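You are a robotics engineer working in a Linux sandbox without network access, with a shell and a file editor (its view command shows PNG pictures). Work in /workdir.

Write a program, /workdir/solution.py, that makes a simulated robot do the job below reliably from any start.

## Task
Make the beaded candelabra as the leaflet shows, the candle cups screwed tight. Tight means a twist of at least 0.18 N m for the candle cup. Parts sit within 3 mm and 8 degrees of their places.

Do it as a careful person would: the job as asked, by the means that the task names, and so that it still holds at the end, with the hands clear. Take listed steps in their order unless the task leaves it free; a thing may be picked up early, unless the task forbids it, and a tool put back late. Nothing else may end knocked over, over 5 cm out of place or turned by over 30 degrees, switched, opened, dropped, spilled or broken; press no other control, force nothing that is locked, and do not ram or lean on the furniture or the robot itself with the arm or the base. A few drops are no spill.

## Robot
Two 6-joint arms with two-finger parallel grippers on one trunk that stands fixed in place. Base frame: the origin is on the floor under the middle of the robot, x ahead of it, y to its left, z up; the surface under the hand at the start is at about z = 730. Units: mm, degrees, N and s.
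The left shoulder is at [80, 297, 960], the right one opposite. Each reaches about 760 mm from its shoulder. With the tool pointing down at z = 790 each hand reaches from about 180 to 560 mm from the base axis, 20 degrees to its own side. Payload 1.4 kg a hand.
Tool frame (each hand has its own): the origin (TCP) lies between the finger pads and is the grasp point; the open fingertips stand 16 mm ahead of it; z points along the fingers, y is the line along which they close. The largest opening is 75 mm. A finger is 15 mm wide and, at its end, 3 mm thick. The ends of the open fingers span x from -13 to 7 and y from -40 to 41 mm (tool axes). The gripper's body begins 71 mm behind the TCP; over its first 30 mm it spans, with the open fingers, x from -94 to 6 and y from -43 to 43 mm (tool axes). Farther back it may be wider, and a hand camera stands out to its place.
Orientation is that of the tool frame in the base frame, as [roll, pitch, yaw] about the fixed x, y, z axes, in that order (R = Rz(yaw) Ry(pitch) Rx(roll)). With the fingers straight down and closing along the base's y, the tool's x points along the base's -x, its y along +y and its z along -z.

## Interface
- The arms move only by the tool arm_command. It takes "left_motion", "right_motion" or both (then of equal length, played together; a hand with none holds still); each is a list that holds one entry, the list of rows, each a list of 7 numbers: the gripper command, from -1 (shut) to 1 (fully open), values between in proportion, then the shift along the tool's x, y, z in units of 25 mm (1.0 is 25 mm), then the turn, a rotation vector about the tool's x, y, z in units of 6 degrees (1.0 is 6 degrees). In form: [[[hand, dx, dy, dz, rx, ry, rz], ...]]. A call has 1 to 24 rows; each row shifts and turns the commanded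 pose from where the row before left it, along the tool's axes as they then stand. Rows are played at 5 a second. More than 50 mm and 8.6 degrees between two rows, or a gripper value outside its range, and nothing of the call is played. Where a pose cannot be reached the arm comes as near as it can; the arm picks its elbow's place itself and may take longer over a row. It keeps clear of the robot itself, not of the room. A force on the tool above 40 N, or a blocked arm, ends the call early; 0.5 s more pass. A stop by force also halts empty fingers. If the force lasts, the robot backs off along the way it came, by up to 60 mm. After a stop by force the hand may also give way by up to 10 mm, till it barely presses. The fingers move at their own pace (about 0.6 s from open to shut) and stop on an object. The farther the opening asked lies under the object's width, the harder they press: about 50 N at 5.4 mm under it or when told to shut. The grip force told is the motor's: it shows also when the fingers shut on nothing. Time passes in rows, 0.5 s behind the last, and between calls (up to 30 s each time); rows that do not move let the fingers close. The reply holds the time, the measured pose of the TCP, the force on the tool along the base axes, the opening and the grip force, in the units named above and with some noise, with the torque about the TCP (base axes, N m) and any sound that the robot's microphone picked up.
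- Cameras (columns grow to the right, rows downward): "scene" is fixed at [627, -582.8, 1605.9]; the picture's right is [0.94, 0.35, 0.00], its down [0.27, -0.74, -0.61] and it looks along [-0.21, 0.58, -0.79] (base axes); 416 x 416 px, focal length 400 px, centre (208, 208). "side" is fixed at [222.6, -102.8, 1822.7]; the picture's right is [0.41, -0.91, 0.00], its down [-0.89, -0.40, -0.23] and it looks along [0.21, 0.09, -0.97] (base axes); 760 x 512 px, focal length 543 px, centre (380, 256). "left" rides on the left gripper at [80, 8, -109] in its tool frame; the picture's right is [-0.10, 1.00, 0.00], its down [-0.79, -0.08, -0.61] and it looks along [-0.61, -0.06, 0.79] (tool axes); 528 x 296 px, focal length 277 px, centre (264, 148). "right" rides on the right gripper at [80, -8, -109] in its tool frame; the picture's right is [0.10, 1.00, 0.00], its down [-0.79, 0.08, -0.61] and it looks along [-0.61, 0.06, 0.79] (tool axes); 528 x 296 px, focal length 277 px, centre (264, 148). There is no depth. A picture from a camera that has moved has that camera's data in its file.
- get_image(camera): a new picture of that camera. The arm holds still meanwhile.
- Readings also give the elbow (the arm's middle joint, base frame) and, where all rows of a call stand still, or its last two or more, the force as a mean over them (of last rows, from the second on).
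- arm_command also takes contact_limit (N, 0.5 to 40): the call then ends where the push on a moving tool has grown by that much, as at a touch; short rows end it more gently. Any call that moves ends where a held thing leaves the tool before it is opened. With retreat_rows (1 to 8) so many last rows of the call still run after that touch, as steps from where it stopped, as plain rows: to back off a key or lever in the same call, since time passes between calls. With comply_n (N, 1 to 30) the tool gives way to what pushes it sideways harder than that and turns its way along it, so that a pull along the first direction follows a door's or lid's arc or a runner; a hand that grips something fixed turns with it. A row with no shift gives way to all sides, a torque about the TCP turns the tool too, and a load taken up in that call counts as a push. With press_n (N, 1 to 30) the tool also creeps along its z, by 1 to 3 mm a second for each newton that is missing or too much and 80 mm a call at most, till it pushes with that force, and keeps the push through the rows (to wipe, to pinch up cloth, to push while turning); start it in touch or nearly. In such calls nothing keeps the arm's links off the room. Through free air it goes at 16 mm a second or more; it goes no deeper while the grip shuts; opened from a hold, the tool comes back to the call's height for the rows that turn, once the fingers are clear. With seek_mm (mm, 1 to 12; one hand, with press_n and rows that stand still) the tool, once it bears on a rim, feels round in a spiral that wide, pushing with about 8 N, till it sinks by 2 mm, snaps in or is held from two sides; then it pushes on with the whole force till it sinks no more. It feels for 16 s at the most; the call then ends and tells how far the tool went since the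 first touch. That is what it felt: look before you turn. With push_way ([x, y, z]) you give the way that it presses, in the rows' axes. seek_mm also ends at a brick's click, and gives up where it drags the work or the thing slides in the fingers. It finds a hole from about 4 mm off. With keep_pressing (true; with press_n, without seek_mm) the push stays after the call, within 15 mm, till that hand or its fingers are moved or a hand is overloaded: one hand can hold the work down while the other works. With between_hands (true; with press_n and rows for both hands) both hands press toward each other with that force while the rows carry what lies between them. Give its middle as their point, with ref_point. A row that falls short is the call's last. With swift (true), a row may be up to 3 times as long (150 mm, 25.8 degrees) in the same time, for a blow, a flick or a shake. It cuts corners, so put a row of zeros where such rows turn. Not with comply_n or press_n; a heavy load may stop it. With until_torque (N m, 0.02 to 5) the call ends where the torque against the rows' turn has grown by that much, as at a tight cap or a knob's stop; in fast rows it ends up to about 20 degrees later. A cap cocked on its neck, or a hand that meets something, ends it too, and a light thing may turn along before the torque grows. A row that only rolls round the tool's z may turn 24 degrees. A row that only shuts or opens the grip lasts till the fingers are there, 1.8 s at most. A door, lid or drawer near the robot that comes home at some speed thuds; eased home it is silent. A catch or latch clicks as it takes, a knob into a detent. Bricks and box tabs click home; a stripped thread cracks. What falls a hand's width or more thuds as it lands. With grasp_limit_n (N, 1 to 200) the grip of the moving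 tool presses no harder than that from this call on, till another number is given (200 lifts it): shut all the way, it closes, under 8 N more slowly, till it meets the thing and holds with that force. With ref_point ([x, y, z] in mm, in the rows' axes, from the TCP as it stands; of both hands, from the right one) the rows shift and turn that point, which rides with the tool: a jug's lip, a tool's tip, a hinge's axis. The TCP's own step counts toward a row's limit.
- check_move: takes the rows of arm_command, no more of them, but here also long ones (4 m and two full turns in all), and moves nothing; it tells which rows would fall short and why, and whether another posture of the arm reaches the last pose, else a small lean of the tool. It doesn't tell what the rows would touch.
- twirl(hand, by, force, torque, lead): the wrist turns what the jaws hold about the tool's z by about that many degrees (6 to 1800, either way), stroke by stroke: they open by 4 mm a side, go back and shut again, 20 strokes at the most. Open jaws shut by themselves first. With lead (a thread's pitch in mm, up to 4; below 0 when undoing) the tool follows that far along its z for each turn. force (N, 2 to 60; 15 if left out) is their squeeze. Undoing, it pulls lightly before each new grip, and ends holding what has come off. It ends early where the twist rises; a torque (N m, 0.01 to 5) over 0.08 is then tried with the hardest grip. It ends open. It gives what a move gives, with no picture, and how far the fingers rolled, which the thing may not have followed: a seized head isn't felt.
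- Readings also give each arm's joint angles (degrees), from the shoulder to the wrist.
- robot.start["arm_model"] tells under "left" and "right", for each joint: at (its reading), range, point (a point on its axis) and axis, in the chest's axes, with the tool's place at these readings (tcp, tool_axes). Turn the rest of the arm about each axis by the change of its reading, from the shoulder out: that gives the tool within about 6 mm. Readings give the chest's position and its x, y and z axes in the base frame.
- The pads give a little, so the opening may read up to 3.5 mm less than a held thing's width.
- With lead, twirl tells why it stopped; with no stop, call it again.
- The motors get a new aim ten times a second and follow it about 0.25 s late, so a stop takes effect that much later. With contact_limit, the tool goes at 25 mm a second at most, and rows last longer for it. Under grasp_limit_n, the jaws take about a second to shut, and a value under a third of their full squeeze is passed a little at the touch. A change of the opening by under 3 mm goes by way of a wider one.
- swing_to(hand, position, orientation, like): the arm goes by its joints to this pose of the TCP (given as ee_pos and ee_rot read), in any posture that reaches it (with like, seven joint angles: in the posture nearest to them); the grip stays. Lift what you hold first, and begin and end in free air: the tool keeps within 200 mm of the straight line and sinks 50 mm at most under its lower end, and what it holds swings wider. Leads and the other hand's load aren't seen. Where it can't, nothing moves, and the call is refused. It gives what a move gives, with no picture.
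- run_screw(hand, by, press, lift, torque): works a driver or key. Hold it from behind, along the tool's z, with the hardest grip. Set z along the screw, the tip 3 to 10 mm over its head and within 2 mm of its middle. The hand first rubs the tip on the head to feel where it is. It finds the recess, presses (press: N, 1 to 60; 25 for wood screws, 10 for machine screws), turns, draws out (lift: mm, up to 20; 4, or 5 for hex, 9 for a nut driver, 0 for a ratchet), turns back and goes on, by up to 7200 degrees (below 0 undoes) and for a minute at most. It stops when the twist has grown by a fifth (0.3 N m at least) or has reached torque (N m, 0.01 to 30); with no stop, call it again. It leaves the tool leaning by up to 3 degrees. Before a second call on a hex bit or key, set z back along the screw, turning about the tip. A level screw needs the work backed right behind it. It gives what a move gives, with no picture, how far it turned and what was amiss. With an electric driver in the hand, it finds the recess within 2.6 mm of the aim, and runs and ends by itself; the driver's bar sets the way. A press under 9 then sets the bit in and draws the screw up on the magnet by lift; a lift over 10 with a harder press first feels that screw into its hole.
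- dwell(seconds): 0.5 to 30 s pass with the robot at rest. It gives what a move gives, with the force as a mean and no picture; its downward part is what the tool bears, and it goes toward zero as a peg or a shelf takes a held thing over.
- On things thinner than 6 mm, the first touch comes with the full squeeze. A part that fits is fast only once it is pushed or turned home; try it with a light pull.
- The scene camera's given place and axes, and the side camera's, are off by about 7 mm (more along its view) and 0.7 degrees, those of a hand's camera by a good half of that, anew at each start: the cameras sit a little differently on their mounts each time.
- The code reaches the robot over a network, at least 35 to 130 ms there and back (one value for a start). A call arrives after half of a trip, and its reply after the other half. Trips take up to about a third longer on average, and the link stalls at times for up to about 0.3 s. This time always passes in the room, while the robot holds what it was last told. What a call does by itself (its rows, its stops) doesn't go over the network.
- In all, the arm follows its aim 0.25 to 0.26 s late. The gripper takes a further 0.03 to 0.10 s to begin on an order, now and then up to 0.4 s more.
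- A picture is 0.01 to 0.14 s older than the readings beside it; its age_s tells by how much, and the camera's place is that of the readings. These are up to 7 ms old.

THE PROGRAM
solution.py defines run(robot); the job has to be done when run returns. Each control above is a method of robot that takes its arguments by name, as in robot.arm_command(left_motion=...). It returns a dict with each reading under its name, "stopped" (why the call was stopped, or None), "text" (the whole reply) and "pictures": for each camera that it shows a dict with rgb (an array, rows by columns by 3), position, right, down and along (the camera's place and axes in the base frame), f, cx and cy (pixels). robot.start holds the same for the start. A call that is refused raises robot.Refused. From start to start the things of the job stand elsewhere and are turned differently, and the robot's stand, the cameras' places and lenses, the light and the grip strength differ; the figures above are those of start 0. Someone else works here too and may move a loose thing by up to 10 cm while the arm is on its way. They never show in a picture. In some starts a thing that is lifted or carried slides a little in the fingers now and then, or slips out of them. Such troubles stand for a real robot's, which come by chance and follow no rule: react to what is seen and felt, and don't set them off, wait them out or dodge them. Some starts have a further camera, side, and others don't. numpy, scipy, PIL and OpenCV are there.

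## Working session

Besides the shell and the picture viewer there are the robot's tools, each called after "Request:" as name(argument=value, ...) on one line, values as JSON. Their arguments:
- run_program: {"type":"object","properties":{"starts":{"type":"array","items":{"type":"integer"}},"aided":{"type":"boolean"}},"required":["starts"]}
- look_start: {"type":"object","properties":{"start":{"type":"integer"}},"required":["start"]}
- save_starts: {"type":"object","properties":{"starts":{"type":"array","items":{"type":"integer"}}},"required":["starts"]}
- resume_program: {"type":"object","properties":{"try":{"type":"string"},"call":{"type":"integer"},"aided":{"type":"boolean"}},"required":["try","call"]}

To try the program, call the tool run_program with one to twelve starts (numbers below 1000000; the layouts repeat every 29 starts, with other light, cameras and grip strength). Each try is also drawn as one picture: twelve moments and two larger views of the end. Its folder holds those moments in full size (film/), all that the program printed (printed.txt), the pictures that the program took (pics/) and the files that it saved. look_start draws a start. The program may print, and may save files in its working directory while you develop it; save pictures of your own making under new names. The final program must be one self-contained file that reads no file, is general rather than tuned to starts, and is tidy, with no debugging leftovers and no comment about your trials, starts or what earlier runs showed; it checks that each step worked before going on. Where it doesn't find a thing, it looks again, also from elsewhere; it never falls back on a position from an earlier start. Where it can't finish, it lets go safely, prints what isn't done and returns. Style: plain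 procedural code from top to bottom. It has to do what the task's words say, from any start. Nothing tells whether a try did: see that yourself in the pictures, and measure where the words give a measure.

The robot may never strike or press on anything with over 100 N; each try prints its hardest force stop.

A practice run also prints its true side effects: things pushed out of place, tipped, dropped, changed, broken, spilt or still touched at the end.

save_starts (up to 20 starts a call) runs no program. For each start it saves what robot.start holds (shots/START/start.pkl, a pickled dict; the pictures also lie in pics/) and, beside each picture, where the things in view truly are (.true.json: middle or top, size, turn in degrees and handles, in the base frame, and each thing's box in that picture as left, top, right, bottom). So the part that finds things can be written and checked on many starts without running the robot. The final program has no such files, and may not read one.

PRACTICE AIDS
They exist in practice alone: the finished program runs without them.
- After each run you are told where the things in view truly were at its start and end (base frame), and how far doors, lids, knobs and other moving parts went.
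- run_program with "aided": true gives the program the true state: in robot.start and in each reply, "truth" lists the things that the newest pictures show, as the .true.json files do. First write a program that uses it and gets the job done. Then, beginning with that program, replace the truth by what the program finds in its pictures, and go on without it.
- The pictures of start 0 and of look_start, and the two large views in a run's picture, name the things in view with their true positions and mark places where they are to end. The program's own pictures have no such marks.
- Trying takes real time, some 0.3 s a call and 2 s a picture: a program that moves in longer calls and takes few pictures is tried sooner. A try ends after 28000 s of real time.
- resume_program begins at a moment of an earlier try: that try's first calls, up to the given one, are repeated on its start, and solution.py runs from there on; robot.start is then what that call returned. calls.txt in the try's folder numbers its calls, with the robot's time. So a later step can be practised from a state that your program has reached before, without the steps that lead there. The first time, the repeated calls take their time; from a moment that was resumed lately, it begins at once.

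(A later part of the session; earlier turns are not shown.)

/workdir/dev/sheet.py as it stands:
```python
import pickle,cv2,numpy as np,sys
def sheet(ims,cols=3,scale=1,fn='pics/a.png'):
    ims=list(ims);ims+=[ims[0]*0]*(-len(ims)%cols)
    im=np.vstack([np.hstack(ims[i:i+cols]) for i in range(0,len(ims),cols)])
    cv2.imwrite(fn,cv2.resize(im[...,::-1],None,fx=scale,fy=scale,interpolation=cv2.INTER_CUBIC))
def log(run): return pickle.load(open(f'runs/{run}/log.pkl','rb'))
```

```bash
cd /workdir; cat dev/plan.py dev/sv.py
```

```text
# ---------------------------------------------------------------- keeping clear

def hand_spheres(opening, load=0):
    """The gripper, its camera, the wrist and a load of this radius as spheres in the tool frame."""
    spheres = [(80, 0, -109, 15), (60, 0, -107, 12), (40, 0, -105, 12), (20, 0, -103, 12), (1.5, 0, 10, load)]
    spheres += [(x, y, z, 16) for x in (-79, -55, -32, -8) for y in (-28, 0, 28) for z in (-80, -95)]
    spheres += [(-44, 0, z, 42) for z in (-125, -160, -200, -240)]
    for z in (13, 8, 2, -5, -13, -22, -32, -44, -57):
        r = max(np.interp(z, [-56, -10, 15], [12, 3.5, 1]), 2)
        front = np.interp(z, [-38, -34, 15], [-60, -42, -5])
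        for x in np.linspace(front + r, 6 - r, int((6 - front) / (2.2 * r)) + 1):
            spheres += [(x, side * (opening / 2 + r), z, r) for side in (1, -1)]
    spheres = np.array(spheres, float)
    return spheres[spheres[:, 3] > 0]


def stack_top(job, rod):
    return COLLAR_TOP + sum(2 * SHAPES[kind].half for kind in job.stacks[rod])


def obstacles(job, but=None):
    """All that stands on the table but one part or one rod's stack, as upright rounded boxes in the
    candelabra's frame: x, y, half length, half width, rounding and top."""
    front, right, left = job.leaflet
    boxes = [(0, 0, *TRAY, 0, TRAY_TOP), (0, 0, *BASE, 0, BASE_TOP)]
    for side in (1, -1):
        boxes += [(side * (TRAY[0] - 2), 0, 2, TRAY[1], 0, RIM_TOP), (0, side * (TRAY[1] - 2), TRAY[0], 2, 0, RIM_TOP)]
    for back, top in ((0, 750), (12, 800), (25, 860), (40, 920), (55, 1040)):
        boxes.append((front + back + 100, (left + right) / 2, 100, (left - right) / 2, 0, top))
    for rod, stack in job.stacks.items():
        boxes.append((0, rod * ROD_SPACING, 0, 0, ROD_RADIUS, ROD_TIP[rod]))
        if rod != but and stack:
            boxes.append((0, rod * ROD_SPACING, 0, 0, max(SHAPES[kind].radius for kind in stack), stack_top(job, rod)))
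    for part in job.parts:
        if part is not but:
            form = SHAPES[part.kind]
            radius = form.radius if abs(part.axis[2]) > 0.9 else np.hypot(form.radius, form.half)
            top = part.centre[2] + rest_height(part.kind, -part.axis)
            boxes.append((*off_base(job.base, part.centre)[:2], 0, 0, radius, top))
    return np.array(boxes, float)


def clearance(job, poses, spheres, boxes):
    """For each pose of the tool, the least gap between its spheres and the boxes or the bounds of the work space."""
    p, R = (np.array(column) for column in zip(*poses))
    centres = p[:, None] + spheres[:, :3] @ np.swapaxes(R, 1, 2)
    local = off_base(job.base, centres)[:, :, None]
    beside = np.linalg.norm(np.maximum(np.abs(local[..., :2] - boxes[:, :2]) - boxes[:, 2:4], 0), axis=-1) - boxes[:, 4]
    gaps = np.hypot(np.maximum(beside, 0), np.maximum(local[..., 2] - boxes[:, 5], 0)).min(-1)
    low = centres[..., 2] < 930
    bounds = np.where(low, np.minimum(centres[..., 0] - 140, 570 - np.abs(centres[..., 1])), 100)
    return (np.minimum(gaps, bounds) - spheres[:, 3]).min(-1)


def heading_of(R):
    return np.degrees(np.arctan2(-R[0, 1], R[1, 1]))


def ahead_of(R):
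    """The level direction in which the tool faces."""
    return about(2, heading_of(R))[:, 0]


def bearing(arm, place):
    return np.degrees(np.arctan2(place[1] - arm.shoulder[1], place[0] - arm.shoulder[0]))


def raised(arm, q):
    """Joint readings for the same attitude above everything, drawn back as far as the reach demands."""
    p, R = true_pose(arm, q, arm.errors)
    inward = about(2, bearing(arm, p))[:, 0]
    ways = (joints_for(arm, np.append(p[:2], max(p[2], height)) - back * inward, R)
            for height in (965, 900, 850) for back in range(0, 160, 25))
    return next((way for way in ways if way is not None), q)


def travel(job, arm, q, load=0):
    """Swing to joint readings by the first route that keeps clear, else by the clearest."""
    start, spheres, boxes = inverse(arm, *arm.aim), hand_spheres(width(arm), load), obstacles(job)
    first, last = raised(arm, start), raised(arm, q)
    routes = []
    for stops in ([q], [(start + first) / 2, q], [(q + last) / 2, q], [first, q], [last, q], [first, last, q]):
        path = np.concatenate([np.linspace(a, b, 25) for a, b in zip([start] + stops, stops)])
        p, R = true_pose(arm, path, arm.errors)
        gaps = np.minimum(clearance(job, zip(p, R), spheres, boxes), p[:, 2] - TABLE - 25)
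        gone = np.append(0, np.cumsum(np.linalg.norm(np.diff(p, axis=0), axis=1)))
        wanted = np.minimum(20, np.minimum(gaps[0] - 4 + 0.15 * gone, gaps[-1] - 4 + 0.15 * (gone[-1] - gone)))
        routes.append((min((gaps - wanted).min(), 0), stops))
        if routes[-1][0] == 0:
            break
    for stop in max(routes, key=lambda route: route[0])[1]:
        halt = swing(arm, stop)
        if halt:
            return halt
    return None


# ---------------------------------------------------------------- choosing how to take and bring a part

TILTS = (20, 26, 32, 38, 43, 47, 50, 53, 56)
BACK_TILTS = (-40, -33)
HEADING_STEPS = (0, 12, -12, 24, -24, 36, -36, 50, -50, 65, -65, 80, -80)


def jaw_gap(kind):
    return 2 * SHAPES[kind].radius + 15


def grip_offset(kind, axis, tilt, lift=0):
    """Where a part's middle lies from the TCP, in the axes of a tool of heading 0 that keeps its fingertips and
    camera off the floor, and lift mm more; None if the pads can't reach down to it so."""
    c, s = np.cos(np.radians(tilt)), np.sin(np.radians(tilt))
    hold = SHAPES[kind].hold * axis
    tips = 15.5 * c + 6.5 * abs(s)
    height = max(tips + 1.5, 80 * s - 109 * c + 16) + lift - rest_height(kind, axis) - hold[2]
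    if height - tips > 2:
        return None
    offset = attitude(0, tilt) @ [1.5, 0, np.clip((height - 1.5 * s) / c, 7, 14)]
    offset[2] = min(offset[2], -height)
    return offset - hold


def grasp_pose(part, heading, tilt, lift):
    offset = grip_offset(part.kind, part.axis @ about(2, heading), tilt, lift)
    return None if offset is None else (part.centre - about(2, heading) @ offset, attitude(heading, tilt))


def hover_pose(p, R):
    return p + 40 * UP - 15 * ahead_of(R), R


def effort(tilt, swerve, gap):
    """A cost for a way of holding the tool: steep or flat, turned aside, or close to other things."""
    return abs(tilt - 35) / 12 + (swerve / 40) ** 2 + max(12 - gap, 0) ** 2 / 25 + 30 * (gap < 0.5)


def reachable(arm, poses):
    return all(joints_for(arm, p, R, margin=1) is not None for p, R in poses)


def grasps(job, arm, part, tilt, headings, lifts):
    """Ways of this arm to take a part at a tilt, the cheapest first."""
    boxes = obstacles(job, but=part)
    boxes = boxes[boxes[:, 5] > ground(job.base, part.centre)[0] + 1]
    radial = bearing(arm, part.centre)
    ways = [SimpleNamespace(arm=arm, part=part, heading=heading, tilt=tilt, lift=lift,
                            pose=grasp_pose(part, heading, tilt, lift))
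            for heading in headings for lift in lifts]
    ways = [way for way in ways if way.pose and within_limits(inverse(arm, *way.pose), -3)]
    if not ways:
        return
    spheres = hand_spheres(jaw_gap(part.kind))
    gaps = np.minimum(clearance(job, [way.pose for way in ways], spheres, boxes),
                      clearance(job, [hover_pose(*way.pose) for way in ways], spheres, boxes))
    for way, gap in zip(ways, gaps):
        way.cost = effort(tilt, (way.heading - radial + 180) % 360 - 180, gap) + way.lift / 2
    for way in sorted(ways, key=lambda way: way.cost):
        if way.cost < 30 and reachable(arm, [way.pose, hover_pose(*way.pose)]):
            yield way


def seat_height(job, kind, rod):
    """Height of a part's middle once it is in its place."""
    return ROD_TIP[rod] + CUP_SEAT if kind == "cup" else stack_top(job, rod) + SHAPES[kind].half


CUP_SEAT = 7.5


def rod_pose(job, rod, height, heading, tilt, offset):
    return rod_point(job.base, rod, height) - about(2, heading) @ offset, attitude(heading, tilt)


def threading(job, arm, kind, rod, tilt):
    """The cheapest way of this arm to bring a part held at this tilt down a rod, or None."""
    offset, radial = grip_offset(kind, UP, tilt), bearing(arm, rod_point(job.base, rod, 0))
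    if offset is None:
        return None
    top = ROD_TIP[rod] + SHAPES[kind].half
    heights = (top + 14, top, max(top - 25, seat_height(job, kind, rod)))
    spheres, boxes, ways = hand_spheres(jaw_gap(kind)), obstacles(job, but=rod), []
    for swerve in HEADING_STEPS[:9]:
        poses = [rod_pose(job, rod, height, radial + swerve, tilt, offset) for height in heights]
        if kind == "cup":
            poses.append(rod_pose(job, rod, heights[-1], radial + swerve - 40, tilt, offset))
        if within_limits(inverse(arm, *poses[0]), -3):
            ways.append(SimpleNamespace(heading=radial + swerve, poses=poses,
                                        cost=effort(tilt, swerve, clearance(job, poses, spheres, boxes).min() + 2)))
    ways = sorted((way for way in ways if way.cost < 30), key=lambda way: way.cost)
    return next((way for way in ways if reachable(arm, way.poses)), None)


def awkwardness(kind, axis):
    """A cost for letting a part go with this axis: it comes to stand, lies, stands on its head, or tumbles."""
    lean = lean_of(kind, axis)
    if lean < (10 if kind == "cup" else 20):
        return lean / 8
    if abs(lean - 90) < 10:
        return 15 + abs(lean - 90) / 8
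    return 30 if lean > 170 else 60


def plan_direct(job, kind, rod):
    """The cheapest way to take a standing part of this kind straight to the rod, or None."""
    plans = []
    for arm, tilt in itertools.product(job.arms, TILTS):
        onto = threading(job, arm, kind, rod, tilt)
        for part in job.parts if onto else []:
            if part.kind == kind and lean_of(kind, part.axis) < 20:
                headings = bearing(arm, part.centre) + np.array(HEADING_STEPS)
                way = next(grasps(job, arm, part, tilt, headings, (0, 5) if SHAPES[kind].half > 9 else (0,)), None)
                if way:
                    way.onto = onto
                    way.cost += onto.cost + 0.5 * (arm is not job.busy) - rod * part.centre[1] / 100 + 5 * part.failures
                    plans.append(way)
    return min(plans, key=lambda way: way.cost, default=None)


def plan_shift(job, kind):
    """The cheapest way to take a part of this kind in order to stand it up or bring it nearer, or None."""
    plans = []
    for part, arm in itertools.product([part for part in job.parts if part.kind == kind], job.arms):
        lying = abs(part.axis[2]) < 0.5
        headings = bearing(arm, part.centre) + np.array(HEADING_STEPS)
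        if lying:
            headings = np.degrees(np.arctan2(part.axis[1], part.axis[0])) + np.array([0, 90, 180, 270])
        for tilt in TILTS + BACK_TILTS:
            for way in itertools.islice(grasps(job, arm, part, tilt, headings, (0, 2, 5, 8, 11, 13.5)), 4 if lying else 1):
                held = part.axis @ way.pose[1]
                way.cost += 5 * part.failures + min(awkwardness(kind, attitude(0, other) @ held)
                                                    for other in TILTS[:-2] + BACK_TILTS)
                way.onto = None
                plans.append(way)
    return min(plans, key=lambda way: way.cost, default=None)


def plan_put(job, arm, held):
    """The best pose in which to set the held part down within both arms' reach, or None."""
    spots = [np.array([x, y, 0.0]) for x in range(310, 480, 20) for y in range(-200, 201, 25)]
    spots = [spot for spot in spots if ground(job.base, spot)[1] > 38
             and all(np.hypot(*(spot - part.centre)[:2]) > 60 for part in job.parts)]
    ways = []
    for tilt in sorted({*TILTS[:-2], *BACK_TILTS, min(held.tilt, 53)}):
        cost = awkwardness(held.kind, attitude(0, tilt) @ held.axis)
        for spot, swerve in itertools.product(spots, range(-90, 91, 30)):
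            R = attitude(bearing(arm, spot) + swerve, tilt)
            foot = -R @ held.axis
            askew = 1 - (foot[0] if held.kind == "cup" or held.kind == "dish" else abs(foot[0]))
            ways.append((cost + 4 * askew * (abs(foot[2]) < 0.5) + (swerve / 60) ** 2 + abs(spot[1]) / 80
                         + abs(spot[0] - 390) / 150, spot, R))
    spheres, boxes = hand_spheres(jaw_gap(held.kind)), obstacles(job)
    for _, spot, R in sorted(ways, key=lambda way: way[0]):
        floor = ground(job.base, spot)[0]
        pose = (spot + (floor + rest_height(held.kind, R @ held.axis)) * UP - R @ held.centre, R)
        poses = [pose, hover_pose(*pose)]
        if reachable(arm, poses) and clearance(job, poses, spheres, boxes[boxes[:, 5] > floor + 1]).min() > 6:
            return pose
    return None


# ---------------------------------------------------------------- looking

# Looks over the table by the left hand (mirrored for the right): swing and reach
# from the shoulder, height, heading and tilt.
SURVEY = [(25, 250, 960, 18, 0), (12, 430, 950, 20, 18), (15, 430, 900, -35, 25), (0, 460, 950, -55, 24),
          (-3, 500, 960, 2, 24), (-25, 490, 960, -5, 22), (-44, 470, 960, -2, 26), (-32, 390, 960, -32, 6),
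          (-28, 360, 880, -25, 32), (-12, 320, 880, 14, 20), (-45, 290, 950, -62, 0), (-15, 230, 950, -10, 0),
          (10, 300, 930, -60, 0)]
PARKED = (22, 290, 960, 22, 5)
THREAD = [(2.7, -12), (2.7, -1), (1.7, 0)]


def station(arm, swing_angle, reach, height, heading, tilt):
    p = about(2, swing_angle * arm.side) @ [reach, 0, height] + arm.shoulder * [1, 1, 0]
    return inverse(arm, p, attitude(heading * arm.side, tilt))


def survey(job, shift):
    """Views of the whole table from both hands; shift varies the places they are taken from."""
    views = []
    for arm in job.arms:
        swing(arm, station(arm, *PARKED))
    for arm in job.arms:
        for stop in SURVEY:
            swing(arm, station(arm, *np.add(stop, [4 * shift, -15 * shift, 5 * shift, 8 * shift, 0])))
            views.append(take_view(arm))
        swing(arm, station(arm, *PARKED))
    return views


def engage(job, arm):
    """Give the table to this arm, and park the other."""
    if job.busy and job.busy is not arm:
        travel(job, job.busy, station(job.busy, *PARKED))
    job.busy = arm


def candelabra_hulls(job, camera):
    """Hulls of the collars, the rods and all that is on them."""
    hulls = []
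    for rod, stack in job.stacks.items():
        height = COLLAR_TOP
        hulls += hulls_of(camera, SHAPES["collar"].solids, rod_point(job.base, rod, height - SHAPES["collar"].half))
        for kind in stack:
            middle = ROD_TIP[rod] + CUP_SEAT if kind == "cup" else height + SHAPES[kind].half
            hulls += hulls_of(camera, SHAPES[kind].solids, rod_point(job.base, rod, middle))
            height = middle + SHAPES[kind].half
        if "dish" not in stack:
            shank = [(ROD_RADIUS, min(height - ROD_TIP[rod], -13)), (ROD_RADIUS, -12)]
            hulls += hulls_of(camera, [shank, THREAD], rod_point(job.base, rod, ROD_TIP[rod]))
    return hulls


def missing(job):
    """How many parts of each kind are neither on a rod nor known to lie somewhere."""
    have = [part.kind for part in job.parts] + [kind for stack in job.stacks.values() for kind in stack]
    return {kind: count - have.count(kind) for kind, count in NEEDED.items() if count > have.count(kind)}


def search(job, near):
    """Look for the missing parts, first from where a place shows best, then from everywhere else."""
    def remoteness(stop):
        camera = camera_pose(*stop, stop[0].errors)
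        aside = (np.abs(project(camera, near) - [PRINCIPAL[0], 70]) / [PRINCIPAL[0], 90]).max()
        return np.linalg.norm(near - camera[0]) + 300 * max(aside, 0.5) + 60 * (stop[0] is not job.busy)

    stops = sorted(((arm, station(arm, *stop)) for arm in job.arms for stop in SURVEY), key=remoteness)
    views = []
    for first, last in ((0, 3), (3, 8), (8, len(stops))):
        for arm, q in sorted(stops[first:last], key=lambda stop: (stop[0] is not job.busy, stop[1][0])):
            engage(job, arm)
            arm.grip = 1.0
            travel(job, arm, q)
            views.append(take_view(arm))
            for hull in candelabra_hulls(job, views[-1].camera):
                blot(views[-1], project(views[-1].camera, hull))
        find_parts(job, views, missing(job), any_lie=True)
        if not missing(job):
            return


def look_closely(job, arm, part):
    """The part as the hand's camera now shows it, near where it was last seen; None if it isn't there."""
    seen = identify([take_view(arm)], job.base, part.kind, part.centre)
    if seen is None or seen.score < 0.45:
        return None
    if np.linalg.norm(seen.centre - part.centre) < 4:
        seen.centre = fuse(seen.sightings, np.append(part.centre[:2], seen.centre[2]), [1.2, 1.2, 0.5])
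    seen.failures = part.failures
    return seen


def see_held(view, held):
    """Correct where the held part sits in the tool frame, and its axis. Tells how sure the picture is of it."""
    p, R = view.tool
    centre, axis = p + R @ held.centre, R @ held.axis
    leans = [(0, 0)] + [(x, y) for x, y in 15 * CIRCLE[::6, :2]] + [(x, y) for x, y in 30 * CIRCLE[::6, :2]]
    trials = [(match(view, held.kind, centre, turn([*lean, 0]) @ axis, 8), lean) for lean in leans]
    trials = [(found[0] - 0.04 * any(lean), found[1], lean) for found, lean in trials if found]
    if not trials:
        return 0
    score, place, lean = max(trials, key=lambda trial: trial[0])
    axis, slid = turn([*lean, 0]) @ axis, any(lean) or np.linalg.norm(place - centre) > 3
    points, ways = (np.concatenate(column) for column in zip(*outline(view.camera, held.kind, place, axis)))
    directions = frame_of((place - view.camera[0]) / np.linalg.norm(place - view.camera[0])).T
    motions = np.concatenate([slides(points, directions), spins(points, place, np.eye(3)[:2])])
    step = fit_edges(view, points, ways, motions, [3, 3, 2.5, 6, 6] if slid else [3, 3, 0.6, 1, 1])[0]
    held.centre, held.axis = (place + step[:3] @ directions - p) @ R, turn([*step[3:], 0]) @ axis @ R
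    return score


def see_rod(job, view, rod, held):
    """Where a rod's tip is as this view shows the candelabra, and how sure the picture is of it."""
    p, R = view.tool
    tip = rod_point(job.base, rod, ROD_TIP[rod])
    covers = hulls_of(view.camera, SHAPES[held.kind].solids, p + R @ held.centre, R @ held.axis)
    points, ways = silhouette(view.camera, candelabra_hulls(job, view.camera), covers)
    pixels, normals = drawn(view.camera, points, ways)
    shifts = shifts_within(7)
    scores = edge_score(view, pixels[:, None] + shifts, normals, sample(view.free, pixels[:, None] + shifts))
    move = shifted(view, tip, shifts[scores.argmax()]) - tip
    motions = np.concatenate([slides(points), spins(points, tip)])
    step = fit_edges(view, points + move, ways, motions, [1, 1, 1, 0.2, 0.2, 0.2])[0]
    return tip + move + step[:3], scores.max()
```

```bash
cd /workdir; cat dev/job.py
```

```text
# ---------------------------------------------------------------- handling

# The leaflet's steps 2 to 9, as parts and their rods (1 left, 0 middle, -1 right).
STEPS = [("blue", 1), ("blue", -1), ("green", 0), ("white", 1), ("white", -1), ("white", 0),
         ("orange", 1), ("orange", -1), ("red", 0), ("orange", 0), ("red", 0), ("blue", 0),
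         ("dish", 1), ("dish", -1), ("dish", 0), ("cup", 1), ("cup", -1), ("cup", 0)]
# Places to try round the seen one when a hole misses the rod: ahead and aside, in steps.
PROBES = [(0, 0), (1, 0), (-1, 0), (2, 0), (-2, 0), (0.5, 0.8), (0.5, -0.8), (-0.5, 0.8), (-0.5, -0.8), (3, 0), (-3, 0)]
TIGHT = 0.25


def holding(arm, kind):
    return width(arm) > 1.6 * min(SHAPES[kind].radius, SHAPES[kind].half) and arm.grip < 0


def steer(arm, point, goal, **options):
    """Move so that a point of the tool frame comes to a goal, allowing for how the arm now trails its aim."""
    p, R = pose_now(arm)
    return line(arm, pose_aimed(arm)[0] + goal - p - R @ point, **options)


def sink(arm, depth, force, pace=5):
    """Go straight down until something is touched. Tells whether it was."""
    return bool(line(arm, pose_aimed(arm)[0] - depth * UP, pace=pace, contact_limit=force))


def withdraw(arm, up, back):
    p, R = pose_aimed(arm)
    return line(arm, p + up * UP - back * ahead_of(R), pace=15)


def take(job, way):
    """Take a part as planned. Gives it as held, or None after noting what is different."""
    arm, part = way.arm, way.part
    engage(job, arm)
    arm.grip = jaw_gap(part.kind) / 37.5 - 1
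    travel(job, arm, joints_for(arm, *hover_pose(*way.pose)))
    seen = look_closely(job, arm, part)
    job.parts = [other for other in job.parts if other is not part] + [seen] * bool(seen)
    if seen is None:
        search(job, part.centre)
        return None
    pose = grasp_pose(seen, way.heading, way.tilt, way.lift)
    if np.linalg.norm(seen.centre - part.centre) > 7 or abs(seen.axis @ part.axis) < 0.95 or pose is None:
        return None
    p, R = pose
    seen.failures += 1
    halt = line(arm, p + 4 * UP, R, pace=5, contact_limit=15 + 5 * seen.failures) or steer(arm, np.zeros(3), p)
    if not halt:
        set_grip(arm, 0)
        if holding(arm, part.kind) and width(arm) < 2 * SHAPES[part.kind].radius + 3:
            p, R = pose_now(arm)
            job.parts.pop()
            job.held = SimpleNamespace(kind=part.kind, centre=(seen.centre - p) @ R * [1, 0, 1], axis=seen.axis @ R,
                                       tilt=way.tilt, failures=seen.failures)
            withdraw(arm, 40, 15)
            return job.held
    set_grip(arm, jaw_gap(part.kind))
    withdraw(arm, 40, 15)
    return None


def let_go(job, arm, held, up, back):
    set_grip(arm, jaw_gap(held.kind), rows=2)
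    job.held = None
    withdraw(arm, up, back)


def put_down(job, arm, held):
    """Set the held part down where both arms reach it, upright if that can be done."""
    pose = plan_put(job, arm, held)
    if pose is not None:
        travel(job, arm, joints_for(arm, *hover_pose(*pose)), load=24)
        if holding(arm, held.kind):
            line(arm, pose[0] + 10 * UP, pose[1], pace=10)
    if holding(arm, held.kind):
        sink(arm, 14 if pose else pose_now(arm)[0][2] - TABLE, 6, pace=2 if pose else 5)
    p, R = pose_now(arm)
    kept, axis = holding(arm, held.kind), R @ held.axis
    let_go(job, arm, held, 40, 15)
    if not kept:
        return search(job, np.append(p[:2], TRAY_TOP))
    axis = UP if lean_of(held.kind, axis) < 45 else np.round(axis, 1) / np.linalg.norm(np.round(axis, 1))
    centre = p + R @ held.centre
    centre[2] = ground(job.base, centre)[0] + rest_height(held.kind, axis)
    job.parts.append(SimpleNamespace(kind=held.kind, centre=centre, axis=axis, failures=0))


def thread(job, arm, held, rod, heading):
    """Bring the held part's hole over a rod and onto its tip. Gives the tip's place, or None if it didn't go on."""
    form, R = SHAPES[held.kind], attitude(heading, held.tilt)
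    tip, ahead = rod_point(job.base, rod, ROD_TIP[rod]), ahead_of(R)
    p = tip + (form.half + 12) * UP - R @ held.centre
    entry = joints_for(arm, p + 12 * UP - 25 * ahead, R)
    if entry is None or travel(job, arm, entry, load=24) or line(arm, p, R, pace=10):
        return None
    for count, probe in enumerate(PROBES):
        if not holding(arm, held.kind):
            return None
        view = take_view(arm)
        if see_held(view, held) < 0.3 or lean_of(held.kind, R @ held.axis) > 9:
            return None
        tip, sure = see_rod(job, view, rod, held)
        if sure < 0.2:
            job.doubt = True
            return None
        foot = held.centre - form.half * held.axis * np.sign((R @ held.axis)[2])
        goal = tip + about(2, heading) @ [*probe, 0] * (1.4 if held.kind == "cup" else 1.9)
        for height in (8, 5, 3.5, 2.5):
            steer(arm, foot, goal + height * UP)
            p, R_now = pose_now(arm)
            if height < 6 and np.hypot(*(p + R_now @ foot - goal)[:2]) < 0.4:
                break
        sink(arm, height + 10, 8 + count / 2, pace=2)
        p, R_now = pose_now(arm)
        if (tip - p - R_now @ foot)[2] > 3.5 and holding(arm, held.kind):
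            return tip
        line(arm, pose_aimed(arm)[0] + (tip + 14 * UP - p - R_now @ foot) * UP, pace=8)
    return None


def lower(job, arm, held, rod, tip):
    """Take a threaded part down its rod as far as the hand has room, and let it go."""
    p, R = pose_now(arm)
    seat = seat_height(job, held.kind, rod) + tip[2] - ROD_TIP[rod]
    depths = np.linspace(0, max((p + R @ held.centre)[2] - seat - 1, 0), 30)
    gaps = clearance(job, [(p - depth * UP, R) for depth in depths], hand_spheres(jaw_gap(held.kind)),
                     obstacles(job, but=rod))
    depth = depths[max(np.cumprod(gaps > min(4, gaps[0] - 1)).sum() - 1, 0)]
    if depth > 1.5:
        sink(arm, depth, 12)
    let_go(job, arm, held, 5, 35)


def height_seen(job, arm, kind, rod):
    """How far above its place a part shows on a rod, or None if it doesn't show there."""
    view, seat = take_view(arm), seat_height(job, kind, rod)
    heights = np.arange(seat, ROD_TIP[rod] + SHAPES[kind].half, 4)
    found = [match(view, kind, rod_point(job.base, rod, height), reach=3) for height in heights]
    score, centre = max((f for f in found if f), key=lambda f: f[0], default=(0, None))
    return centre[2] - seat if score > 0.3 else None


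def stroke_plan(job, arm, rod, tilt, offset, heading):
    """The run of headings round one at which the hand can hold a cup on its rod, in falling order."""
    heights = seat_height(job, "cup", rod) + np.array([0, 6])
    spheres, boxes, run = hand_spheres(jaw_gap("cup")), obstacles(job, but=rod), []
    for way in (1, -1):
        for count in range(way < 0, 9):
            poses = [rod_pose(job, rod, height, heading + 8 * way * count, tilt, offset) for height in heights]
            if not reachable(arm, poses) or clearance(job, poses, spheres, boxes).min() < 4:
                break
            run.append(heading + 8 * way * count)
    return sorted(run, reverse=True)


def turn_cup(arm, place, headings, tilt, offset, **options):
    """Carry the hand round a cup's axis through some headings, ending at the height of place."""
    p, R = pose_aimed(arm)
    start = p[2] + offset[2]
    path = [joints_for(arm, np.append(place[:2], height) - about(2, heading) @ offset, attitude(heading, tilt))
            for heading, height in zip(headings, np.linspace(start, place[2], len(headings)))]
    return play(arm, [forward(arm, q) for q in itertools.takewhile(lambda q: q is not None, path)], **options)


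def screw(job, arm, held, rod):
    """Turn a cup that sits on its thread, stroke by stroke, until it twice resists the tightening torque."""
    p, R = pose_now(arm)
    place, heading = p + R @ held.centre, heading_of(pose_aimed(arm)[1])
    offset = (place - p) @ about(2, heading)
    run = [other for other in stroke_plan(job, arm, rod, held.tilt, offset, heading) if other <= heading] or [heading]
    turn_cup(arm, place - 2 * UP, run, held.tilt, offset, until_torque=TIGHT)
    turned = heading - heading_of(pose_now(arm)[1])
    set_grip(arm, 38, rows=2)
    job.held = None
    radial = bearing(arm, place)
    choices = [(tilt, grip_offset("cup", UP, tilt)) for tilt in TILTS[:-2]]
    run, tilt, offset = max(((stroke_plan(job, arm, rod, *choice, radial), *choice) for choice in choices),
                            key=lambda plan: len(plan[0]) - abs(plan[1] - held.tilt) / 30)
    line(arm, place - about(2, radial) @ offset, attitude(radial, tilt))
    stops, tight = 0, False
    while len(run) > 2 and turned < 2000 and stops < 5 and not tight:
        level = place - min(turned / 360, 4) * UP
        heading = heading_of(pose_aimed(arm)[1])
        turn_cup(arm, level, [other for other in run[::-1] if other > heading] or run[:1], tilt, offset)
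        set_grip(arm, 0)
        if not holding(arm, "cup"):
            break
        heading = heading_of(pose_now(arm)[1])
        headings = run[1:] if turned + run[0] - run[-1] < 1260 else np.arange(run[0] - 4, run[-1] - 1, -4)
        halt = turn_cup(arm, level - 1.5 * UP, headings, tilt, offset, until_torque=TIGHT)
        angle = heading - heading_of(pose_now(arm)[1])
        turned += angle
        stops = stops + 1 if halt else 0
        tight = stops > 1 and "torque" in halt and angle < 25
        set_grip(arm, 38, rows=2)
    line(arm, place - about(2, radial) @ offset, attitude(radial, tilt))
    let_go(job, arm, held, 10, 35)
    return tight


def fit_part(job, kind, rod):
    """Get one part of this kind to its place on a rod. Tells whether it is there."""
    for _ in range(14):
        if kind in missing(job) and all(part.kind != kind for part in job.parts):
            search(job, rod_point(job.base, rod, TRAY_TOP))
        way = plan_direct(job, kind, rod) or plan_shift(job, kind)
        if way is None:
            return False
        arm, held = way.arm, take(job, way)
        if held is None:
            continue
        tip = thread(job, arm, held, rod, way.onto.heading) if way.onto else None
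        if tip is None:
            put_down(job, arm, held)
            continue
        if kind == "cup":
            done = screw(job, arm, held, rod)
        else:
            lower(job, arm, held, rod, tip)
            done = True
        height_seen(job, arm, kind, rod)
        job.stacks[rod].append(kind)
        return done
    return False


def run(robot):
    job = SimpleNamespace(arms=[make_arm(robot, name) for name in ("left", "right")], busy=None, held=None,
                          stacks={rod: [] for rod in ROD_TIP})
    if not any(calibrate(job, survey(job, shift)) for shift in (0, 1)):
        print("Not done: the candelabra's base was not found.")
        return
    for kind, rod in STEPS:
        if not fit_part(job, kind, rod):
            print("Not done:", kind, rod)
            break
    engage(job, None)
```

```bash
cd /workdir; cat dev/dbg.py dev/x2.py dev/lg.py
```

```text
# ======== development logging
import pickle,sys,time,traceback,copy
np.set_printoptions(precision=1,suppress=True,linewidth=220,sign=' ')
LOG=[];CALLS=[];FILE=open('out.txt','w');STATE=SimpleNamespace(t=0,job=None,n=0,truth=None)
NAME={'blue':'blue','gree':'green','red ':'red','oran':'orange','whit':'white','drip':'dish','cand':'cup'}
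def say(*a): print(f'{STATE.t:6.1f} #{STATE.n}',*a,file=FILE,flush=True)
class Spy:
    def __init__(s,robot): s.robot=robot;s.start=robot.start;s.Refused=robot.Refused
    def arm_command(s,**k):
        r=s.robot.arm_command(**k);STATE.t=r['time'];STATE.n+=1
        extra=[l for l in r['text'].split('\n') if not l.startswith(('left','right','time','chest','stopped'))]
        if extra: say('TEXT',extra)
        return r
    def get_image(s,**k):
        r=s.robot.get_image(**k);STATE.n+=1;STATE.truth=r.get('truth');STATE.pic=r['pictures'][k['camera']];return r
def true_of(kind,c):
    T=[x for x in STATE.truth or [] if NAME.get(x['name'][:4])==kind]
    x=min(T,key=lambda x:np.linalg.norm(x['centre']-c),default=None)
    return '' if x is None or np.linalg.norm(x['centre']-c)>40 else f"err {c-x['centre']} tilt {x['tilt']}"
def snap(job):
    if job is None or not hasattr(job,'parts'): return None
    return dict(base=job.base,leaflet=job.leaflet,stacks=copy.deepcopy(job.stacks),held=copy.deepcopy(job.held),parts=[(p.kind,p.centre.copy(),p.axis.copy()) for p in job.parts])
def wrap(name,after):
    f=globals()[name]
    def g(*a,**k):
        r=f(*a,**k);after(r,*a,**k);return r
    globals()[name]=g
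def caller(): 
    f=sys._getframe(1);o=[]
    while f: 
        if f.f_code.co_name not in('g','<lambda>','a_play','a_view','line','swing','<genexpr>','<listcomp>'): o.append(f.f_code.co_name)
        f=f.f_back
    return '<'.join(o[:2])
def a_play(r,arm,poses,**k):
    n=arm.name;CALLS.append(dict(who=caller(),name=n,aim=inverse(arm,*arm.aim),goal=inverse(arm,*poses[-1]) if poses else None,q=joints_now(arm),F=arm.reply[n+'_wrist_force'],M=arm.reply[n+'_moment'],w=width(arm),t=STATE.t,stop=r,k=k))
    if r: say('  stop',caller(),r[:95],'p',pose_now(arm)[0],'F',arm.reply[n+'_wrist_force'],'w',width(arm))
def a_view(v,arm):
    LOG.append(dict(who=caller(),name=arm.name,pic={k:(cv2.imencode('.png',x)[1] if k=='rgb' else x) for k,x in STATE.pic.items()},w=v.opening,errors=arm.errors,truth=STATE.truth,job=snap(STATE.job),t=STATE.t));v.index=len(LOG)-1
def a_cal(r,job,views):
    STATE.job=job;say('calibrated',r,snap(job) and (job.base,job.leaflet,missing(job),[(p.kind,round(float(p.score),2)) for p in job.parts[-3:]]));[say('  ',a.errors) for a in job.arms]
def a_plan(w,job,kind,*rod):
    say('PLAN',kind,rod,w and f'{w.arm.name} {w.part.centre} h{w.heading:.0f} t{w.tilt} lift {w.lift} cost {w.cost:.1f} onto {w.onto and round(w.onto.heading)}')
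def a_look(r,job,arm,part): say(f' look v{len(LOG)-1}',r and f'{r.score:.2f} moved {r.centre-part.centre} axis {r.axis} {true_of(r.kind,r.centre)}')
def a_take(r,job,way): say(' take',r and f'{r.centre} w {width(way.arm)}')
def a_held(r,view,held):
    p,R=view.tool;say(f' held v{view.index} {r:.2f}',held.centre,'lean',np.degrees((R@held.axis)[:2]),true_of(held.kind,p+R@held.centre))
def a_rod(r,job,view,rod,held):
    d=r[0]-rod_point(job.base,rod,ROD_TIP[rod]);say(f' rod {r[1]:.2f}',d,'hl',d@about(2,heading_of(view.tool[1])));STATE.tip=r[0]
def a_sink(r,arm,depth,force,pace=5):
    h=STATE.job.held;p,R=pose_now(arm)
    if h and hasattr(STATE,'tip'): say(f' sink {depth:.0f}',bool(r),'foot-tip',(p+R@(h.centre-SHAPES[h.kind].half*h.axis)-STATE.tip)@about(2,heading_of(R)),'F',arm.reply[arm.name+'_wrist_force'])
def a_turn(r,arm,place,headings,tilt,offset,**k):
    if k: p,R=pose_now(arm);say(f' stroke t{tilt} {headings[0]:.0f}..{headings[-1]:.0f} at {heading_of(R):.0f}',p+about(2,heading_of(R))@offset-place,'F',arm.reply[arm.name+'_wrist_force'],'M',arm.reply[arm.name+'_moment'],width(arm))
def a_seen(r,job,arm,kind,rod): say(f' seen v{len(LOG)-1}',r,true_of(kind,rod_point(job.base,rod,seat_height(job,kind,rod))))
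for n,f in dict(play=a_play,take_view=a_view,calibrate=a_cal,plan_direct=a_plan,plan_shift=a_plan,look_closely=a_look,take=a_take,see_held=a_held,see_rod=a_rod,sink=a_sink,turn_cup=a_turn,height_seen=a_seen,
    search=lambda r,job,near:say('SEARCHED',near,missing(job),[(p.kind,p.centre,p.axis,round(float(getattr(p,'score',0)),2)) for p in job.parts[-1:]]),
    plan_put=lambda r,job,arm,held:say('PUT',r and (r[0],round(heading_of(r[1])),r[1]@held.axis)),
    screw=lambda r,*a:say('SCREWED',r),fit_part=lambda r,job,kind,rod:say('== FIT',kind,rod,r,f'cpu {time.process_time():.0f}')).items(): wrap(n,f)
real_run=run
def run(robot):
    try: experiment(Spy(robot))
    except Exception: say(traceback.format_exc());print(traceback.format_exc()[-300:])
    finally: pickle.dump(dict(views=LOG,calls=CALLS,start={k:v for k,v in robot.start.items() if k!='truth'}),open('log.pkl','wb'));print('end',STATE.t,STATE.job and STATE.job.stacks)
def experiment(robot): real_run(robot)
def rel(arm,foot,tip,heading):
    p,R=pose_now(arm);return (p+R@foot-tip)@about(2,heading)
def trial(job,arm,held,rod,heading,mode):
    form,R=SHAPES[held.kind],attitude(heading,held.tilt);H=about(2,heading)
    view=take_view(arm)
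    if see_held(view,held)<0.3 or lean_of(held.kind,R@held.axis)>12: return None
    tip,sure=see_rod(job,view,rod,held)
    foot=held.centre-form.half*held.axis
    paths={'pull':[(3,0,3),(3,0,-2),(1,0,-2.5),(-1,0,-3),(-3,0,-3.5),(-5,0,-4)],
           'push':[(-4,0,3),(-4,0,-2),(-2,0,-2.5),(0,0,-3),(2,0,-3.5),(4,0,-4)],
           'down':[(-1,0,3),(-1,0,-1),(-1,0,-3),(-1,0,-5)],
           'wig':[(0,0,3)]+[(-1+4*np.sin(k*np.pi/3),1.5*np.sin(k*np.pi/4.5),-0.4*k-1) for k in range(13)]}
    path=np.array(paths[mode],float)
    for h in(4,0): steer(arm,foot,tip+H@path[0]+h*UP)
    origin=pose_aimed(arm)[0]-H@path[0];T=[rel(arm,foot,tip,heading)];F=[]
    poses=[forward(arm,joints_for(arm,origin+H@x,R)) for x in path[1:]]
    for chunk in([poses] if mode=='wig' else [[x] for x in poses]):
        halt=play(arm,chunk,contact_limit=20);T.append(rel(arm,foot,tip,heading));F.append(arm.reply[arm.name+'_wrist_force'][2])
        if halt or T[-1][2]<-2.2: break
    line(arm,origin+H@[T[-1][0]-1,0,-11],pace=3,contact_limit=10);T.append(rel(arm,foot,tip,heading))
    ok=T[-1][2]<(-3.5 if held.kind=='cup' else -5.5)
    say(f'TRIAL {held.kind} t{held.tilt} rod {rod} {mode} {ok}',*T,'Fz',np.array(F))
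    return ok,tip,foot
def experiment(robot):
    job=cached(robot);i=[1,3,5,6,11,15,16,18,21,27,31,36].index(which(robot))
    rods=np.roll([1,0,-1],i);kinds=[('blue','dish'),('white','green'),('red','dish'),('orange','white')][i%4]+('cup',)
    for kind,rod in zip(kinds,map(int,rods)):
        held=None
        for _ in range(3):
            way=plan_direct(job,kind,rod)
            held=way and take(job,way)
            if held or not way: break
        if not held: continue
        arm,heading=way.arm,way.onto.heading;R=attitude(heading,held.tilt)
        p=rod_point(job.base,rod,ROD_TIP[rod])+(SHAPES[kind].half+12)*UP-R@held.centre
        travel(job,arm,joints_for(arm,p+12*UP-25*ahead_of(R),R),load=24);line(arm,p,R,pace=10)
        modes=list(np.roll(['pull','push','down','wig'],i))*3;r=None
        for n,mode in enumerate(modes):
            r=trial(job,arm,held,rod,heading,mode)
            if r is None or (n>=7 and r[0]): break
            line(arm,pose_aimed(arm)[0]+(12-rel(arm,r[2],r[1],heading)[2])*UP,pace=6)
        if not(r and r[0]): put_down(job,arm,held);continue
        if kind=='cup': screw(job,arm,held,rod)
        else: lower(job,arm,held,rod,r[1])
        height_seen(job,arm,kind,rod);job.stacks[rod].append(kind)
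from off import *
exec(source('arm','mov','vis','cal','plan','sv','job'))
from sheet import sheet
np.set_printoptions(precision=1,suppress=True,linewidth=220,sign=' ')
def load(run):
    L=pickle.load(open(f'/workdir/runs/{run}/log.pkl','rb'));rob=SimpleNamespace(start=L['start'])
    L['arms']={n:make_arm(rob,n) for n in('left','right')};return L
def view_of(L,i):
    x=L['views'][i];a=L['arms'][x['name']];a.errors=x['errors']
    pic=dict(x['pic']);pic['rgb']=cv2.imdecode(pic['rgb'],1)
    v=make_view(a,pic,x['w']);v.x=x
    j=x['job']
    v.job=j and SimpleNamespace(**{**j,'parts':[SimpleNamespace(kind=k,centre=c,axis=ax,failures=0) for k,c,ax in j['parts']]},arms=list(L['arms'].values()),busy=a)
    return v
def dots(v,im,P,col,k,org=(0,0),r=1.0):
    for u in (project(v.camera,P)+.5-org)*k-.5:
        if (abs(u)<3000).all(): cv2.circle(im,(int(round(u[0]*8)),int(round(u[1]*8))),int(8*r),col,-1,cv2.LINE_AA,3)
def crop(v,c,w,h,k):
    u=project(v.camera,c);x0=int(np.clip(u[0]-w/2,0,528-w));y0=int(np.clip(u[1]-h/2,0,296-h))
    return cv2.resize(v.rgb[y0:y0+h,x0:x0+w],None,fx=k,fy=k,interpolation=cv2.INTER_CUBIC),np.array([x0,y0])
```

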